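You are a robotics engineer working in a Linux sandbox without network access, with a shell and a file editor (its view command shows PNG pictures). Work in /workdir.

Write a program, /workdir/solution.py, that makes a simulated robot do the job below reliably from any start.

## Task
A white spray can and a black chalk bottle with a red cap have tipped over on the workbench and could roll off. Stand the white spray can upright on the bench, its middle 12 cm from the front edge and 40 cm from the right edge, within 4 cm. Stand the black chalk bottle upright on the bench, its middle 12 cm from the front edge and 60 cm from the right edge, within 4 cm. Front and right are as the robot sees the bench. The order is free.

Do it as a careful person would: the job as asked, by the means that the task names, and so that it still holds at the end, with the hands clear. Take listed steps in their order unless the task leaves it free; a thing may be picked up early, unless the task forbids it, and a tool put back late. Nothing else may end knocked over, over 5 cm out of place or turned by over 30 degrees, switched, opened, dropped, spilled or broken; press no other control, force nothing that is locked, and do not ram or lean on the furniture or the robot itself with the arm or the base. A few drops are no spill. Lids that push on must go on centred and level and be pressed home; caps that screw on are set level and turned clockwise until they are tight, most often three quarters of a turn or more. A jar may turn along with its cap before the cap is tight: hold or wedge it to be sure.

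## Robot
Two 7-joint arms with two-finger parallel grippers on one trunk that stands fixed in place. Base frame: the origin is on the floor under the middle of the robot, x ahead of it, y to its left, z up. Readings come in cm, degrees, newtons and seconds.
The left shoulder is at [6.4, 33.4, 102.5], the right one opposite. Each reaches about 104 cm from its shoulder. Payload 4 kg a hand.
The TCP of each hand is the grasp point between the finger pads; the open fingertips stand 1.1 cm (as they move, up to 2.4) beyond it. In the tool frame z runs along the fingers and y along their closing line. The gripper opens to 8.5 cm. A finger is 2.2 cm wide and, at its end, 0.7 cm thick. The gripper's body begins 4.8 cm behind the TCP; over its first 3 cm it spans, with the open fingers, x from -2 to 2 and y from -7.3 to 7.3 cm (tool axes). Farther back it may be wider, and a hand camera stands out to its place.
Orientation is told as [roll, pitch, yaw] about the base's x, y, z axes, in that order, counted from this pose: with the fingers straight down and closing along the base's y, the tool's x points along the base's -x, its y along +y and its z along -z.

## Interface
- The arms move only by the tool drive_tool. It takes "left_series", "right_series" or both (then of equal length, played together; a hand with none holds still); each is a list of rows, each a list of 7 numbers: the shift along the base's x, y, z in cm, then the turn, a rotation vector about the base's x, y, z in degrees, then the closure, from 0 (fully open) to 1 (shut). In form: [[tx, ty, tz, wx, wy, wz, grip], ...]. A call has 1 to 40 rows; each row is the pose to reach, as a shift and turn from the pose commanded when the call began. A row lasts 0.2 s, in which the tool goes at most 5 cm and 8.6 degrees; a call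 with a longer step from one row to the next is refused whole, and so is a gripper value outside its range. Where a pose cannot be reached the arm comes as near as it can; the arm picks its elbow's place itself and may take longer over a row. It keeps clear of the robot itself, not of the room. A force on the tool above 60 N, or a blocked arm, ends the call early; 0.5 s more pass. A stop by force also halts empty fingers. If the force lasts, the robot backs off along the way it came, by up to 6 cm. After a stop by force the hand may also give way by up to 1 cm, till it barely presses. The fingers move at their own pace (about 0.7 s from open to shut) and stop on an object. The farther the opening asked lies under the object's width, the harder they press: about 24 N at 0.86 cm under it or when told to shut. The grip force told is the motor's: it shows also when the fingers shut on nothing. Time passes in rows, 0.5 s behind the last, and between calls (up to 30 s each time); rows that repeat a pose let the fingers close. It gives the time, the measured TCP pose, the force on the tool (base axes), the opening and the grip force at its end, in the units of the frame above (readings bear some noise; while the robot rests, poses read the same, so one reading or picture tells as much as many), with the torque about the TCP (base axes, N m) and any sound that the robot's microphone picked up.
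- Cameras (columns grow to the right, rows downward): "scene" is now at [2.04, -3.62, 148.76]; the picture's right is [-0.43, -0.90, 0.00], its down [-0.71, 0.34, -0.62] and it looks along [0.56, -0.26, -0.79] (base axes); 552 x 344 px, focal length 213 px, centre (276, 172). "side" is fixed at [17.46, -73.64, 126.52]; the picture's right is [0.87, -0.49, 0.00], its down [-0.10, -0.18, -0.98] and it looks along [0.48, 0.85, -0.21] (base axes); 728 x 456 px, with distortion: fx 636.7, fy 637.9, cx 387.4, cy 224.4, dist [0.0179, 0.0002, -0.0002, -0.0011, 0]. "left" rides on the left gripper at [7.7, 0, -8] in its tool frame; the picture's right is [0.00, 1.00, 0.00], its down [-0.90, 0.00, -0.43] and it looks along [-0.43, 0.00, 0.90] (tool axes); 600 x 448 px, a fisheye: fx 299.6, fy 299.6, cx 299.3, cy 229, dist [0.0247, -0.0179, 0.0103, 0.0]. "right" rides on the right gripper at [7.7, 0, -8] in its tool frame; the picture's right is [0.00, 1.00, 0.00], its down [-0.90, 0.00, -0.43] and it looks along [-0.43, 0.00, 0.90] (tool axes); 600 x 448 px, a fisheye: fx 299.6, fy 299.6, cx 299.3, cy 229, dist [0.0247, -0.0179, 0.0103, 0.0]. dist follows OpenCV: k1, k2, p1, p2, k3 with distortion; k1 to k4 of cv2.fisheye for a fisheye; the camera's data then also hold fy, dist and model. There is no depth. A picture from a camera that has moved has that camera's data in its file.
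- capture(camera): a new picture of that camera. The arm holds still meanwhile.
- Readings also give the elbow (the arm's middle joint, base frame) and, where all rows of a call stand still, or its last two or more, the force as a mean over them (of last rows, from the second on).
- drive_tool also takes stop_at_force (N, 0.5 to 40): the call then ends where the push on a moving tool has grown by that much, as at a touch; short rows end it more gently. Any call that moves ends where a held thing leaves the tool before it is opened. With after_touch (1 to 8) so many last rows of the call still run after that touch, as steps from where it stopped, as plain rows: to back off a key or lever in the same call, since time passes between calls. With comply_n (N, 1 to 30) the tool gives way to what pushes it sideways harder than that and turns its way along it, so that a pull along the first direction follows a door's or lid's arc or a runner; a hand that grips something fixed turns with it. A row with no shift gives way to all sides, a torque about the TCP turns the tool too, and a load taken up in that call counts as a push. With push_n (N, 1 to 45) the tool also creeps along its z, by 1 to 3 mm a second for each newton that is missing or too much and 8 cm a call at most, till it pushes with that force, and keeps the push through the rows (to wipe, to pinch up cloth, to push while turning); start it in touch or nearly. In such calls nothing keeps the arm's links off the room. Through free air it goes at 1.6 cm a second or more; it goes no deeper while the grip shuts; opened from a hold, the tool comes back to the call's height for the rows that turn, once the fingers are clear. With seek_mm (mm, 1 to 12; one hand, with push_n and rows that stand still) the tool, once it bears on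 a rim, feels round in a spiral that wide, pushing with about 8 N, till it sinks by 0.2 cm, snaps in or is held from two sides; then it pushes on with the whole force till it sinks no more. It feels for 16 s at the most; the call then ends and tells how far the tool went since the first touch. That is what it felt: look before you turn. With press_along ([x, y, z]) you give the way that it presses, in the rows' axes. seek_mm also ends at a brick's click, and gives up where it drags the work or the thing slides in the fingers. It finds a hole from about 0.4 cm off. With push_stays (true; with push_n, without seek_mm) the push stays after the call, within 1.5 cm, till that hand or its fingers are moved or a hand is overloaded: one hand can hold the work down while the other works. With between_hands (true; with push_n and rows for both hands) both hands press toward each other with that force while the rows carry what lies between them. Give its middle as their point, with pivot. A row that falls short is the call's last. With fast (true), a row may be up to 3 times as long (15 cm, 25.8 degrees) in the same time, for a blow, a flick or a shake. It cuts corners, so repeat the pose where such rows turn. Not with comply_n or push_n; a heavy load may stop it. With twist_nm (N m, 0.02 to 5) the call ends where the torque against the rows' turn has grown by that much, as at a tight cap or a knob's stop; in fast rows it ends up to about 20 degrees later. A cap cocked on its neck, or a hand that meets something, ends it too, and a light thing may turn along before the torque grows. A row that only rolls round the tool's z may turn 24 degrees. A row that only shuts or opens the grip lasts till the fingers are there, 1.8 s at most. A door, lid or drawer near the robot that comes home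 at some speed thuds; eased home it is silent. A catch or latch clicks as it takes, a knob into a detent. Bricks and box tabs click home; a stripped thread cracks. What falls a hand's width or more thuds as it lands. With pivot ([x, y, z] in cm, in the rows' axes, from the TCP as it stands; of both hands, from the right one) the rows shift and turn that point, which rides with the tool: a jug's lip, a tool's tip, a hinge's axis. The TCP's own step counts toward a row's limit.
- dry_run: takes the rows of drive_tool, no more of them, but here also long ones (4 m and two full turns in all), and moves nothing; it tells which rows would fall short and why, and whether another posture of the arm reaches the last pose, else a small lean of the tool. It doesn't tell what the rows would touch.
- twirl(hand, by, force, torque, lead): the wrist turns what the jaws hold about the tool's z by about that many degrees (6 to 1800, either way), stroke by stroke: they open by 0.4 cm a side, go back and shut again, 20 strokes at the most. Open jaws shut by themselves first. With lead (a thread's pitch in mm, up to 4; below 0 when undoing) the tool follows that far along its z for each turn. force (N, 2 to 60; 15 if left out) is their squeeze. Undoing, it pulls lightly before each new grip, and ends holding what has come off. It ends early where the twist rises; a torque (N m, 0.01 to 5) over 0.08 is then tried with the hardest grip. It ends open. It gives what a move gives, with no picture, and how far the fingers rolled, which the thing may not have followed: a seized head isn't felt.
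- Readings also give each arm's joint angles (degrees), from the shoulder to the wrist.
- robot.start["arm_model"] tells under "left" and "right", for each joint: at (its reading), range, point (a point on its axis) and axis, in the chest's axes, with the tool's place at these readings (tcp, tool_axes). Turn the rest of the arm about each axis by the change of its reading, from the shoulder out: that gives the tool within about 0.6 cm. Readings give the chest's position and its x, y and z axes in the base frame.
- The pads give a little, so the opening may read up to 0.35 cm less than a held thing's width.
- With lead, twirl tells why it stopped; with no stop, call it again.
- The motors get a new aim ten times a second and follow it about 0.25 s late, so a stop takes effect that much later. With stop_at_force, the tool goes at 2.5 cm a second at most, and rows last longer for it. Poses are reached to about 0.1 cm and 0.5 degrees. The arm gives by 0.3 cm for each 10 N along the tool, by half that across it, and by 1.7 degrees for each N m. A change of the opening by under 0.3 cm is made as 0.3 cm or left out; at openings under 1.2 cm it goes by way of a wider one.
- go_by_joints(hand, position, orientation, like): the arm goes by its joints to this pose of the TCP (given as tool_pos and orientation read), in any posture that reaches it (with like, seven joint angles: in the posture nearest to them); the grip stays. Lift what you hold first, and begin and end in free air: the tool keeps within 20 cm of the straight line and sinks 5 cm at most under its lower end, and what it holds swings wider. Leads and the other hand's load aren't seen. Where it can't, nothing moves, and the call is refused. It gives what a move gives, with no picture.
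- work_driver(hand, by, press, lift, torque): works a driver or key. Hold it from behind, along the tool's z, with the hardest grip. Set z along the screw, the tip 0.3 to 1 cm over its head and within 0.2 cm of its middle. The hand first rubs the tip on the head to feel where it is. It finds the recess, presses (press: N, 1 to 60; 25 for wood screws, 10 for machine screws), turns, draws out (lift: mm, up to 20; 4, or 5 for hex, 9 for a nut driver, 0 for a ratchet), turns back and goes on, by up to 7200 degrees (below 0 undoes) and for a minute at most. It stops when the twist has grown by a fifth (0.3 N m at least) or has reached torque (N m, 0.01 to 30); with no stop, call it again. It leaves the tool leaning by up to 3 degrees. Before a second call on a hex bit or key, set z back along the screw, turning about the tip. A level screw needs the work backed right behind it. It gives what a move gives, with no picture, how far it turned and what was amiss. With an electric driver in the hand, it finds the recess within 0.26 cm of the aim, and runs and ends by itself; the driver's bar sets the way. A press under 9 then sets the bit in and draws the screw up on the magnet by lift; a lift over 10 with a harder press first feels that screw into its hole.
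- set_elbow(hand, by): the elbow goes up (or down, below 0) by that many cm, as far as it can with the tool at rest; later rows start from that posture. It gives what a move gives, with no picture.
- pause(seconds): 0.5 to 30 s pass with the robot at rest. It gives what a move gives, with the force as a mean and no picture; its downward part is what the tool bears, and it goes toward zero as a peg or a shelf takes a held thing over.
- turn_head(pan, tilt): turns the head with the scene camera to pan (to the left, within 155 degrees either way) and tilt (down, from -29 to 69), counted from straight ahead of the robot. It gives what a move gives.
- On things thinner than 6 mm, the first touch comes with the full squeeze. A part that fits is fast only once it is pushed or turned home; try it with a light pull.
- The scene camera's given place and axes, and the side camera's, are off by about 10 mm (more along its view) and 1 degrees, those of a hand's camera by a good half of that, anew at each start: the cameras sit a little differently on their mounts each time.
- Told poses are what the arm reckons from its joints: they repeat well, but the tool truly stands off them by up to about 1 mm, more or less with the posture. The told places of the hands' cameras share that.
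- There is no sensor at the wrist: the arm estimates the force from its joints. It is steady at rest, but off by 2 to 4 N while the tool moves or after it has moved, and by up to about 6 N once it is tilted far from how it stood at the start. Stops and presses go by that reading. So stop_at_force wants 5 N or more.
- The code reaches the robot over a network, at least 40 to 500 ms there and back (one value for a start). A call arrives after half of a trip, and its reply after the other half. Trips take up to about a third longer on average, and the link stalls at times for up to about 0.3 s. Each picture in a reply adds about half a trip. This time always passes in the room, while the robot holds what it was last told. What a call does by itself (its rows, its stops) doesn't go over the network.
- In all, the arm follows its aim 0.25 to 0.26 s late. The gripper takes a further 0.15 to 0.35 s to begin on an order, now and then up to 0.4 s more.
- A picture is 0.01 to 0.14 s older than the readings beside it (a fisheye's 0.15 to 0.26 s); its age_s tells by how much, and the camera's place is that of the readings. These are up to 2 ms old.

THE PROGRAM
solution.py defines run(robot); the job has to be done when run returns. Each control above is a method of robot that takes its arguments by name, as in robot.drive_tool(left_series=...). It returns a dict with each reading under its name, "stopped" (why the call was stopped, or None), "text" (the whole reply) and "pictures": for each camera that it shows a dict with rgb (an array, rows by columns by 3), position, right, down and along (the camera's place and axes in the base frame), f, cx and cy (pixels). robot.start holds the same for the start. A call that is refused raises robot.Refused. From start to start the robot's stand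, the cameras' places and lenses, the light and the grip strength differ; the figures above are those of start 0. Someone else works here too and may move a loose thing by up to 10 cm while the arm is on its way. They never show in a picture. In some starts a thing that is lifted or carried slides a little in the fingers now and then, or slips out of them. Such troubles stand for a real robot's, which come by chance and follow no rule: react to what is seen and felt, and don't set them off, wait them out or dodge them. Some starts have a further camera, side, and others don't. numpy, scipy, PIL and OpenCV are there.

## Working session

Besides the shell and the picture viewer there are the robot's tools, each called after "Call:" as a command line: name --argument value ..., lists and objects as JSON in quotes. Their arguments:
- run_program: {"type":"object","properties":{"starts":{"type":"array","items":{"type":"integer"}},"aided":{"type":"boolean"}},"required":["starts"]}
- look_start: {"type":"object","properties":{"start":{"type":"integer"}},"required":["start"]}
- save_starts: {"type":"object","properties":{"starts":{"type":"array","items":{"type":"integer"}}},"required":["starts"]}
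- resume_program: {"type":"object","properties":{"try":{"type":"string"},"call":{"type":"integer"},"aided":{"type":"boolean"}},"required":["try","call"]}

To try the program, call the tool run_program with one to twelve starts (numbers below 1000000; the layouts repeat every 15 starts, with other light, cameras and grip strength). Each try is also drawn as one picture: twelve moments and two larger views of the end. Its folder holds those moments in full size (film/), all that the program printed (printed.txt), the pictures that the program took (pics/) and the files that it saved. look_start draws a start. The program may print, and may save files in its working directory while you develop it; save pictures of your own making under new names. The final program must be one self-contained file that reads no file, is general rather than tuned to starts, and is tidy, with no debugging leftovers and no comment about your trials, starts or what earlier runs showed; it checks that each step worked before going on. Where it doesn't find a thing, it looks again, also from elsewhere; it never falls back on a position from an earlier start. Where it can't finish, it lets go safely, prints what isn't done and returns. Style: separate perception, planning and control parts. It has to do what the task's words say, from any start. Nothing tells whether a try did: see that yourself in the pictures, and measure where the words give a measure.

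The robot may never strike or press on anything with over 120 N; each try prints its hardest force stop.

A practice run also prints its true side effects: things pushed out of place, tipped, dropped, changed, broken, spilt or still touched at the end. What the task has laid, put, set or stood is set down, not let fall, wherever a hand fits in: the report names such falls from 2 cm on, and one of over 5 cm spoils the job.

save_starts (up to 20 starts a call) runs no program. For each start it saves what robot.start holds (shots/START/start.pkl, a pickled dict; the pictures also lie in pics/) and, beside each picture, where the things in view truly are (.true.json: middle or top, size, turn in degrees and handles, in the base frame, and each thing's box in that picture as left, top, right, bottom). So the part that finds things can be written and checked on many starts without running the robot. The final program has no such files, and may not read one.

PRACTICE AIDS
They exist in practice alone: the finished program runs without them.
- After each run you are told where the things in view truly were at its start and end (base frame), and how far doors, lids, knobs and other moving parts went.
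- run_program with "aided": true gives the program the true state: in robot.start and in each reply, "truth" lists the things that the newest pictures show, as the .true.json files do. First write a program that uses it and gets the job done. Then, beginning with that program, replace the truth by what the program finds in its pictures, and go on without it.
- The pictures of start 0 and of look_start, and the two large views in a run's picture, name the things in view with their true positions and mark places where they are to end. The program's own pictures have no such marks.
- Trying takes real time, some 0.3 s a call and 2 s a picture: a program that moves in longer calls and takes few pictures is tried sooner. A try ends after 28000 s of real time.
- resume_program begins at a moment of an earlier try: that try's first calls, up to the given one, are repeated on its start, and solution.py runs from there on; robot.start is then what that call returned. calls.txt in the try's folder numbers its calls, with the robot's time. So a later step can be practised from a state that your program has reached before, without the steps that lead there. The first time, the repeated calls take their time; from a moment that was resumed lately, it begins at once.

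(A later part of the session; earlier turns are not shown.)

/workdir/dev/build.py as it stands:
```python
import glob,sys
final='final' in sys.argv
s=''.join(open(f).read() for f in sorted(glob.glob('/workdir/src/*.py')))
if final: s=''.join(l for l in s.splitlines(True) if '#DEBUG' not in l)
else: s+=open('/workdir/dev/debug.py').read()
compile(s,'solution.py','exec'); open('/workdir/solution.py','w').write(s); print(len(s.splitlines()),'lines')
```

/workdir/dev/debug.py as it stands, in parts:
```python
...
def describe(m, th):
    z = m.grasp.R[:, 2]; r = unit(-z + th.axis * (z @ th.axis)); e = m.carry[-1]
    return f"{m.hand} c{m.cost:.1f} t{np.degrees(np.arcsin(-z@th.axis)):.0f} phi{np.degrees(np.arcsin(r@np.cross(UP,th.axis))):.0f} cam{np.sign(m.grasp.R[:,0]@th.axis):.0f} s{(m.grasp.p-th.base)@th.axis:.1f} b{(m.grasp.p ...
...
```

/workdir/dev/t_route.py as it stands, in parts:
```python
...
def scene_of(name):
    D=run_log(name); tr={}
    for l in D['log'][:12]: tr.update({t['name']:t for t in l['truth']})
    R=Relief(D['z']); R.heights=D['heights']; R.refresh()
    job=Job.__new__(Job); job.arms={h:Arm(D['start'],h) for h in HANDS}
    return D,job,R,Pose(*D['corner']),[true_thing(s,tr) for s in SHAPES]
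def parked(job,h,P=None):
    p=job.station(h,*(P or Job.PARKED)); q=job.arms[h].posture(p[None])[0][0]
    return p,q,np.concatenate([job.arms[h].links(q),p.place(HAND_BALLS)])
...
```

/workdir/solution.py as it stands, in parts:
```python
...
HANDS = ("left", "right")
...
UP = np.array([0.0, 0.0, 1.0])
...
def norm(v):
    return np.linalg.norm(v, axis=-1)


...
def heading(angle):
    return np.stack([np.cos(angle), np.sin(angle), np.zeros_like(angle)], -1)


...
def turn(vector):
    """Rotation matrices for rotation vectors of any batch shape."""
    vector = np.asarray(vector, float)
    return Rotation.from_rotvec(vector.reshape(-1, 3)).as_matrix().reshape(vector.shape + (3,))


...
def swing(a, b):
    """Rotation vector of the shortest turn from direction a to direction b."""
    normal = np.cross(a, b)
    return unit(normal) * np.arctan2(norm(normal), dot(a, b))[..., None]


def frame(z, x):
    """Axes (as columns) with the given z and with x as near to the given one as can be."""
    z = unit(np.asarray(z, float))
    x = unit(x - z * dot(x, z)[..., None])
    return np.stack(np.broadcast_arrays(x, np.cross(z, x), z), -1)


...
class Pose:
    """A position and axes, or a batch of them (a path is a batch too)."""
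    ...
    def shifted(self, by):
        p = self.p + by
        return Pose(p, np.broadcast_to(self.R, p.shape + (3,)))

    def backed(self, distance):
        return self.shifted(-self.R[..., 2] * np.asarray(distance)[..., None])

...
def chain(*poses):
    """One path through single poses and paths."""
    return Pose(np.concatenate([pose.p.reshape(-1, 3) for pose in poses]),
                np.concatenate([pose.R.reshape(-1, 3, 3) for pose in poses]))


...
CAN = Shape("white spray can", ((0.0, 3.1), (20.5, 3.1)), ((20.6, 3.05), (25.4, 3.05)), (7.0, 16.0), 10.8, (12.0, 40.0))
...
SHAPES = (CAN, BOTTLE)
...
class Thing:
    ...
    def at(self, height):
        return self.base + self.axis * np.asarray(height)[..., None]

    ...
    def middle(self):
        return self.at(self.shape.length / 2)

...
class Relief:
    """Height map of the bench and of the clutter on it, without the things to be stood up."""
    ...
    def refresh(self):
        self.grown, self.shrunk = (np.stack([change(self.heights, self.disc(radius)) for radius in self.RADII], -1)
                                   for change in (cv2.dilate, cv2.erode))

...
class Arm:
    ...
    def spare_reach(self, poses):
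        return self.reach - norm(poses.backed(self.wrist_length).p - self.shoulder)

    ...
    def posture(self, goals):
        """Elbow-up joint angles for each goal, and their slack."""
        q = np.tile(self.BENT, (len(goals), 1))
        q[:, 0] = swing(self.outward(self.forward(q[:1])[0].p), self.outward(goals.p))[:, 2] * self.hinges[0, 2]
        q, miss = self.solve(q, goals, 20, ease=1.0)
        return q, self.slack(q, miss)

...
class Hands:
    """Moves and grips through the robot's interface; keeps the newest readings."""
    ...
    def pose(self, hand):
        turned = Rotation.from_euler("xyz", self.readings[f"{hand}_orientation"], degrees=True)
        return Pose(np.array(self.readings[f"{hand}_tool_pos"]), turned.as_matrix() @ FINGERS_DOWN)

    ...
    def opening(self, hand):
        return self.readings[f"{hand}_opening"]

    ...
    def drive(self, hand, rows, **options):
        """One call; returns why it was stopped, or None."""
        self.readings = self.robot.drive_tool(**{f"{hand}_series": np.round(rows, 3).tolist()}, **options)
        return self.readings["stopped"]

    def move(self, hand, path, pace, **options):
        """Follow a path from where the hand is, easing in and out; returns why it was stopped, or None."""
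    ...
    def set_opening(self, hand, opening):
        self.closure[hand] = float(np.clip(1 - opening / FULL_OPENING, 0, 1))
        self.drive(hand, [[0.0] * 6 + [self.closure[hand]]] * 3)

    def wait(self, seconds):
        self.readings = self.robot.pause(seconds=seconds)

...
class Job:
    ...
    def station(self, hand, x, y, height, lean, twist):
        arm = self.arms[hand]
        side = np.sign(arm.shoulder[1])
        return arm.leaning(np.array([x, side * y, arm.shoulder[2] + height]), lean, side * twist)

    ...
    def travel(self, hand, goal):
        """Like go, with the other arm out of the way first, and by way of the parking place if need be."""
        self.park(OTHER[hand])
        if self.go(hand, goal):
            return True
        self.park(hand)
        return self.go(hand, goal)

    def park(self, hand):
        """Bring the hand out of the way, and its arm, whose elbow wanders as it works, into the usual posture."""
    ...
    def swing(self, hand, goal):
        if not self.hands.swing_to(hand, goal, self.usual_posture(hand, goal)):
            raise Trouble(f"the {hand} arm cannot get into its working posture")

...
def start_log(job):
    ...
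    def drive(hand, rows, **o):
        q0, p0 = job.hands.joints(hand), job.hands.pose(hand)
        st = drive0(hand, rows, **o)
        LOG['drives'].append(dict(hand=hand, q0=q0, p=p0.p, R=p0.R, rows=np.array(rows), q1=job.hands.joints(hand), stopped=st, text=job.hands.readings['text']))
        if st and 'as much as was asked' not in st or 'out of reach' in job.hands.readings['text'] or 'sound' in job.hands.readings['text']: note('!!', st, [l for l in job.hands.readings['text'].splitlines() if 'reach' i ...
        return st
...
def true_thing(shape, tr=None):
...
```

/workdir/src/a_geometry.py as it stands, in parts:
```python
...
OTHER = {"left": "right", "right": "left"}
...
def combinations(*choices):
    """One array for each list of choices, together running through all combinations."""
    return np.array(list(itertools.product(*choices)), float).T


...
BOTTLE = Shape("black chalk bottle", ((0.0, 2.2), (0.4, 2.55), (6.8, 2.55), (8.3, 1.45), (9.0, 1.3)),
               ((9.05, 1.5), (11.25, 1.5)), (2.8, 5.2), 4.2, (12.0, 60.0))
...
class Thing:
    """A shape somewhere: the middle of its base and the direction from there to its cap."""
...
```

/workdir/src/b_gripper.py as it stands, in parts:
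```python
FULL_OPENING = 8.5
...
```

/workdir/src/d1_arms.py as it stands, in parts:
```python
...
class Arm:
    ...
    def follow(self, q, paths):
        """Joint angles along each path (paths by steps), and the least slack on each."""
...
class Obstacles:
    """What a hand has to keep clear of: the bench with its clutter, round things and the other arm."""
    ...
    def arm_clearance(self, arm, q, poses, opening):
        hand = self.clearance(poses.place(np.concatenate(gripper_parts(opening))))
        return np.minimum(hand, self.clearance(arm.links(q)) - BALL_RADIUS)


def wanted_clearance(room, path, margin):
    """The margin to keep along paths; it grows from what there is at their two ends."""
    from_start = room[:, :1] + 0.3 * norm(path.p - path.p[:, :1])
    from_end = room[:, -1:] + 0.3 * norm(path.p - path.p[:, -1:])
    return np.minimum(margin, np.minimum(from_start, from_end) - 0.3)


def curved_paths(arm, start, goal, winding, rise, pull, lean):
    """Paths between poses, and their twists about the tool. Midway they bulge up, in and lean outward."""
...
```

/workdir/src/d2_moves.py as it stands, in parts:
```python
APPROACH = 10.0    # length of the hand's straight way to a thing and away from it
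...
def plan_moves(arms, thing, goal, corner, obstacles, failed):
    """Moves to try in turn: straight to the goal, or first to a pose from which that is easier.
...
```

```bash
cd /workdir; mkdir -p keep; cp -r src keep/src_009; cat > dev/drop.py <<'E'


def run(robot):
    job = Job(robot); H = job.hands; start_log(job)
    def look():
        tr = {}
        for cam in ('scene',):
            tr.update({t['name'] + (str(round(t['centre'][1] > -5)) if 'offcut' in t['name'] else ''): t for t in robot.capture(camera=cam).get('truth') or []})
        return tr
    for h in HANDS: job.swing(h, job.station(h, *job.PARKED))
    robot.turn_head(pan=-10, tilt=45)
    tr = look(); can = true_thing(CAN, tr)
    off = np.array([*(np.round((can.middle[:2] - (71.8, -5.0)) / 5) * 5), 0]); F = 42 + off[0]; G = -30 + off[1]
    job.relief = Relief(88.0); job.relief.heights[:] = 0; job.relief.refresh()
    PLAN = TESTS[int(abs(robot.start['left_tool_pos'][0] * 100)) % len(TESTS)] if False else TESTS[(off[0] > 1) + 0 + (off[1] > 7)]
    for shape, x, y, head, pitch, roll, clear, vel in PLAN:
        shape = SHAPES[shape]; th = true_thing(shape, look())
        if th is None or th.middle[2] < 88 or not th.lies: print('lost', th and th.middle); continue
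        best = None
        for hand in HANDS:
            arm = job.arms[hand]
            for side in (1, -1):
              for sl in ((0, 0.25) if shape is CAN else (0,)):
               for ph in (0, -0.3, 0.3):
                radial = frame(th.axis, UP) @ heading(np.array(ph))
                b = DEPTH if shape is CAN else 0.3 + 2 * abs(ph)
                g = Pose(th.at(shape.balance) + radial * b, frame(-radial * np.cos(sl) - th.axis * np.sin(sl), side * th.axis))
                held = Pose(th.at(shape.balance), frame(th.axis, radial))
                a = heading(np.radians(np.array(float(head)))) * np.cos(np.radians(pitch)) + UP * np.sin(np.radians(pitch))
                Rt = frame(a, UP) @ turn(UP * np.radians(roll)); rot = Rt @ held.R.T
                c = np.array([F + x, G + y, 88 + clear + shape.radius * np.cos(np.radians(pitch)) + shape.balance * np.sin(np.radians(pitch))])
                t = Pose(c + rot @ (g.p - held.p), rot @ g.R); v = np.array([*vel, 0.]) * 0.2
                q, s = arm.posture(chain(g, t, t.shifted(-3 * v), t.shifted(3 * v)))
                sc = min(s.min(), 0.5) - 0.1 * np.abs(q[0] - q[1]).max() - abs(ph) * (1 if shape is CAN or th.middle[0] < F + 33 else -1) - (ph > 0) * 0.1 + 0.02 * min(arm.spare_reach(g), 5) + (0.3 * sl if pitch > 20 else 0)
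                if s.min() > 0.1 and (best is None or sc > best[0]): best = sc, hand, g, t, v
        if best is None: print('no way'); continue
        _, hand, g, t, v = best
        if not job.travel(hand, g.backed(12)): print('no travel'); continue
        H.set_opening(hand, 2 * shape.radius + 1.6); H.move(hand, g, Hands.SLOW, stop_at_force=12); H.set_opening(hand, 0); op = H.opening(hand)
        s0 = t.shifted(-3 * v); up = g.shifted(UP * 7); hi = s0.shifted(UP * max(up.p[2] - s0.p[2], 3))
        st = H.move(hand, chain(up, hi, s0), Hands.GENTLE)
        pre = true_thing(shape, look())
        rows = [[*(v * k), 0, 0, 0, 1.0 if k < 3 else 0.0] for k in (1, 2, 3, 4, 5, 5, 5)]
        H.closure[hand] = 0.0; H.drive(hand, rows); H.wait(4)
        H.move(hand, H.pose(hand).backed(12).shifted(UP * 3), Hands.GENTLE); job.park(hand)
        tr2 = look(); e = true_thing(shape, tr2)
        moved = [(n[:12], (np.array(tr2[n]['centre']) - tr[n]['centre'])[:2].round(1).tolist(), tr2[n]['yaw'] - tr[n]['yaw']) for n in tr2 if n in tr and 'centre' in tr[n] and not n.startswith(('fly', 'chalk')) and norm(np.array(tr2[n]['centre']) - tr[n]['centre']) > 0.5]
        tr.update(tr2); o = np.array([F, G, 88])
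        print(shape.name[-3:], (x, y, head, pitch, roll, clear, vel), hand[0], op, st or '', 'pre', pre and (pre.at(shape.balance) + 3 * v - o).round(1), '->', e and (e.at(shape.balance) - o).round(1), e and round(np.degrees(np.arctan2(e.axis[1], e.axis[0]))), moved)
DEPTH = -0.5
TESTS = [
 [(0, 10, 10, 90, 30, 0, 1.5, (0, 0)), (0, 12, 10, 90, 60, 0, 1.5, (0, 0)), (0, 8, 14, 0, 0, 0, 0.5, (0, -18)), (0, 27, 18, 129, 0, 0, 3.3, (-12, -8)), (0, 23, 14, 129, 0, 0, 3.3, (-12, -8)), (0, 18, 12, 129, 0, 0, 3.3, (-12, -8))],
 [(0, 12, 10, 90, 0, 0, 3.3, (-5, 0)), (0, 20, 12, 160, 0, 0, 3.3, (-12, -8)), (0, 12, 10, 90, 45, 0, 1.5, (0, -8)), (1, 12, 28, 0, 0, 0, 0.5, (0, -18)), (1, 23, 15, 0, 0, 0, 3.3, (-15, 0)), (1, 21, 15, -45, 0, 0, 3.3, (-12, -8))],
 [(0, 21, 14, 129, 20, 0, 2.5, (-12, -8)), (0, 19, 12, 110, 40, 0, 2.5, (-12, -8)), (0, 25, 14, 110, 0, 0, 3.3, (-12, -8)), (1, 12, 24, 0, 45, 0, 1.5, (0, 0)), (1, 12, 24, -90, 45, 0, 1.5, (0, 0)), (1, 22, 15, -70, 0, 0, 3.3, (-12, -8))]]
E
python dev/build.py; cat dev/drop.py >> solution.py; python -c "compile(open('/workdir/solution.py').read(),'s','exec')"
```

```text
1614 lines
```

Call:
run_program --starts '[0,1,2]' --aided true

```text
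start 0: the program ran to its end; ended at 222 s after 70 calls; force stops 0; side effects: none; picture: runs/010_start0/film.png
truly, at the start (base frame, cm): fly spray can middle [72.3, -5.7, 91.1], turned 39.0 degrees; assembly bench top [87.0, 30.0, 88.0], turned 90.0 degrees; chalk bottle middle [80.2, 8.4, 90.5], turned -159.0 degrees; floor offcut middle [65.0, -25.0, 88.9], turned 90.0 degrees; fly spray cap middle [65.3, 3.0, 91.1], turned 39.0 degrees; floor offcut middle [59.0, 17.0, 88.9], turned 90.0 degrees
truly, at the end (base frame, cm): fly spray can middle [53.6, -21.7, 91.1], turned 37.0 degrees; assembly bench top [87.0, 30.0, 88.0], turned 90.0 degrees; chalk bottle middle [80.2, 8.4, 90.5], turned -159.0 degrees; fly spray cap middle [60.3, -30.6, 91.1], turned 37.0 degrees
truly, parts that move: dowel slides from 0 (shut) to 14 (open) mm: 0 at the start, 0 to 0 on the way, 0 at the end; bench drill chuck turns from 0 (shut) to 360 (open) degrees: -0 at the start, -0 to -0 on the way, -0 at the end; bench drill trigger slides from 0 (shut) to 7 (open) mm: -0 at the start, -0 to -0 on the way, -0 at the end; bench drill direction switch slides from -4 (shut) to 4 (open) mm: 4 at the start, 4 to 4 on the way, 4 at the end
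can (10, 10, 90, 30, 0, 1.5, (0, 0)) r 6.16  pre [ 9.9 10.1  8.7] -> [ 9.3 14.   3.1] -88 []
can (12, 10, 90, 60, 0, 1.5, (0, 0)) r 6.16  pre [12.  11.2 16.4] -> [10.2 18.   3.1] -122 []
can (8, 14, 0, 0, 0, 0.5, (0, -18)) r 6.16  pre [ 7.9 14.   3.8] -> [7.3 6.5 3.1] -28 []
no way
can (23, 14, 129, 0, 0, 3.3, (-12, -8)) r 5.97  pre [22.9 14.1  6.3] -> [15.  11.   4.2] -22 []
can (18, 12, 129, 0, 0, 3.3, (-12, -8)) r 6.12  pre [16.9 13.3  5.9] -> [11.   9.1  3.1] -53 []

start 1: the program ran to its end; ended at 16 s after 10 calls; force stops 0; side effects: none; picture: runs/010_start1/film.png
truly, at the start (base frame, cm): fly spray can middle [77.3, 4.3, 91.1], turned 39.0 degrees; chalk bottle middle [85.2, 18.5, 90.5], turned -159.0 degrees; floor offcut middle [64.0, 27.0, 88.9], turned 90.0 degrees; fly spray cap middle [70.3, 13.0, 91.1], turned 39.0 degrees
truly, at the end (base frame, cm): fly spray can middle [77.3, 4.3, 91.1], turned 39.0 degrees; assembly bench top [92.0, 40.0, 88.0], turned 90.0 degrees; chalk bottle middle [85.2, 18.5, 90.5], turned -159.0 degrees
no way
no way
no way
no way
no way
no way

start 2: the program ran to its end; ended at 134 s after 45 calls; force stops 0; side effects: fly spray was dropped, not set down; picture: runs/010_start2/film.png
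truly, at the start (base frame, cm): fly spray can middle [77.3, -0.7, 91.1], turned 39.0 degrees; assembly bench top [92.0, 35.0, 88.0], turned 90.0 degrees; chalk bottle middle [85.2, 13.5, 90.5], turned -159.0 degrees; floor offcut middle [64.0, 22.0, 88.9], turned 90.0 degrees; fly spray cap middle [70.3, 8.0, 91.1], turned 39.0 degrees; waste elbow middle [74.5, 22.5, 90.3], turned 89.0 degrees
truly, at the end (base frame, cm): fly spray can middle [60.1, -9.3, 91.1], turned -1.0 degrees; assembly bench top [92.0, 35.0, 88.0], turned 90.0 degrees; chalk bottle middle [85.2, 13.5, 90.5], turned -159.0 degrees
truly, parts that move: second old screw head turns from 0 (shut) to 360 (open) degrees: -0 at the start, -0 to -0 on the way, -0 at the end; dowel slides from 0 (shut) to 14 (open) mm: 0 at the start, 0 to 0 on the way, 0 at the end; bench drill chuck turns from 0 (shut) to 360 (open) degrees: -0 at the start, -0 to -0 on the way, -0 at the end
can (12, 10, 90, 0, 0, 3.3, (-5, 0)) r 6.11  pre [12.2 10.1  5.7] -> [11.3  9.7  3.1] 90 []
can (20, 12, 160, 0, 0, 3.3, (-12, -8)) r 6.11  pre [20.1 12.   6.3] -> [17.5  6.7  4.5] 164 []
can (12, 10, 90, 45, 0, 1.5, (0, -8)) r 6.24  pre [12.1 10.2 11.3] -> [13.1 14.7  3.1] 89 []
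no way
no way
no way
```

```bash
cd /workdir; grep -E "^282s" runs/009_start8/notes.txt | cut -c1-130 | sed -n '12,26p'; grep -E "^2[0-7][0-9]s" runs/009_start8/notes.txt | grep -E "inspected|carried" | cut -c1-130; cd dev; cat > t_r2.py <<'E'
from t_route import *
D,job,R,corner,(can,bot)=scene_of('009_start8')
tr={}
for l in D['log'][33:38]: tr.update({t['name']:t for t in l['truth']})
can,bot=[true_thing(s,tr) for s in SHAPES]
goal=lambda s: Thing(s,corner.p+corner.R@(*s.place,0.),UP)
ob={h:Obstacles(R,[can],parked(job,OTHER[h])[2]) for h in HANDS}
M=plan_moves(job.arms,bot,goal(BOTTLE),corner,ob,[])
for m in M[:1]+[m for m in M if m.hand=='left'][:2]:
    arm=job.arms[m.hand]; p,q,_=parked(job,m.hand); o=Obstacles(R,[can,bot],ob[m.hand].balls); g=m.grasp.backed(APPROACH)
    print(describe(m,bot),g.p,g.R[:,2])
    winding, rise, pull, lean = combinations((0, -1, 1), (0, 8, 16, 26), (0, 10), (0, 0.35))
    paths, twist = curved_paths(arm, p, g, winding, rise, pull, lean)
    postures, slack = arm.follow(q, paths); room = o.arm_clearance(arm, postures, paths, FULL_OPENING)
    ok=(room >= wanted_clearance(room, paths, 4.0)).all(1)
    print(ok.astype(int),'\n',slack[:,3:].min(1).round(1), twist[::16]); i=np.argmax(ok); print(np.degrees(postures[i,::4]).round(),room[i].round(1))
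E
python t_r2.py
```

```text
282s v37 try right c2.5 t30 phi-7 cam1 s4.0 b1.1 o7.3 endz[ 0.75 -0.43 -0.5 ] tgt[59. -5. 94.][0. 0. 1.] False
237s v29 carried None True [ 31.  46. -21.  60.  28.  74. -23.]
243s v30 carried None True [ 21.  40. -27.  76.  26.  52. -24.]
269s v37 inspected bottle [59.6 -4.9 90.6] [ 0.87 -0.5   0.  ] err [-0.26  0.06  0.08] 0.5deg
right c2.0 t30 phi-7 cam1 s4.6 b0.7 o7.3 endz[ 0.75 -0.44 -0.5 ] tgt[59. -5. 94.][0. 0. 1.] [62.69 -7.93 99.79] [-0.38  0.34 -0.86]
[0 0 0 0 0 0 0 0 0 0 0 0 0 0 0 0 0 0 0 0 0 0 0 0 0 0 0 0 0 0 0 0 0 0 0 0 0 0 0 0 0 0 0 0 0 1 0 0] 
 [-1. -1. -1. -1. -1. -1. -1. -1. -1. -1. -1. -1. -1. -1. -1. -1. -1. -1. -1. -1. -1. -1. -1. -1. -1. -1. -1. -1. -1. -1. -1. -1. -1. -1. -1. -1. -1. -1. -1. -1. -1. -1.
 -1. -1. -1. -1. -1. -1.] [ 0.56 -5.72  6.85]
[[ -32.  -17.   -2.   96.   -2.   66.   31.]
 [ -39.  -14.  -10.   69.   -4.   82.   -1.]
 [ -45.   -1.  -37.   44.    3.   99.  -91.]
 [ -13.   15.  -30.   32.    9.  110. -175.]
 [  10.   49.    6.    2.  -13.  117. -175.]
 [  10.   56.   -6.    2.  -24.  117.  -26.]
 [  12.   72.   -6.    2.  -25.  117.  -55.]] [5.9 5.9 5.9 5.9 5.9 5.9 5.9 5.9 5.9 5.9 5.9 5.9 5.9 5.9 5.9 5.9 5.9 5.9 5.9 5.9 5.9 4.2 3.9 4.  1. ]
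```

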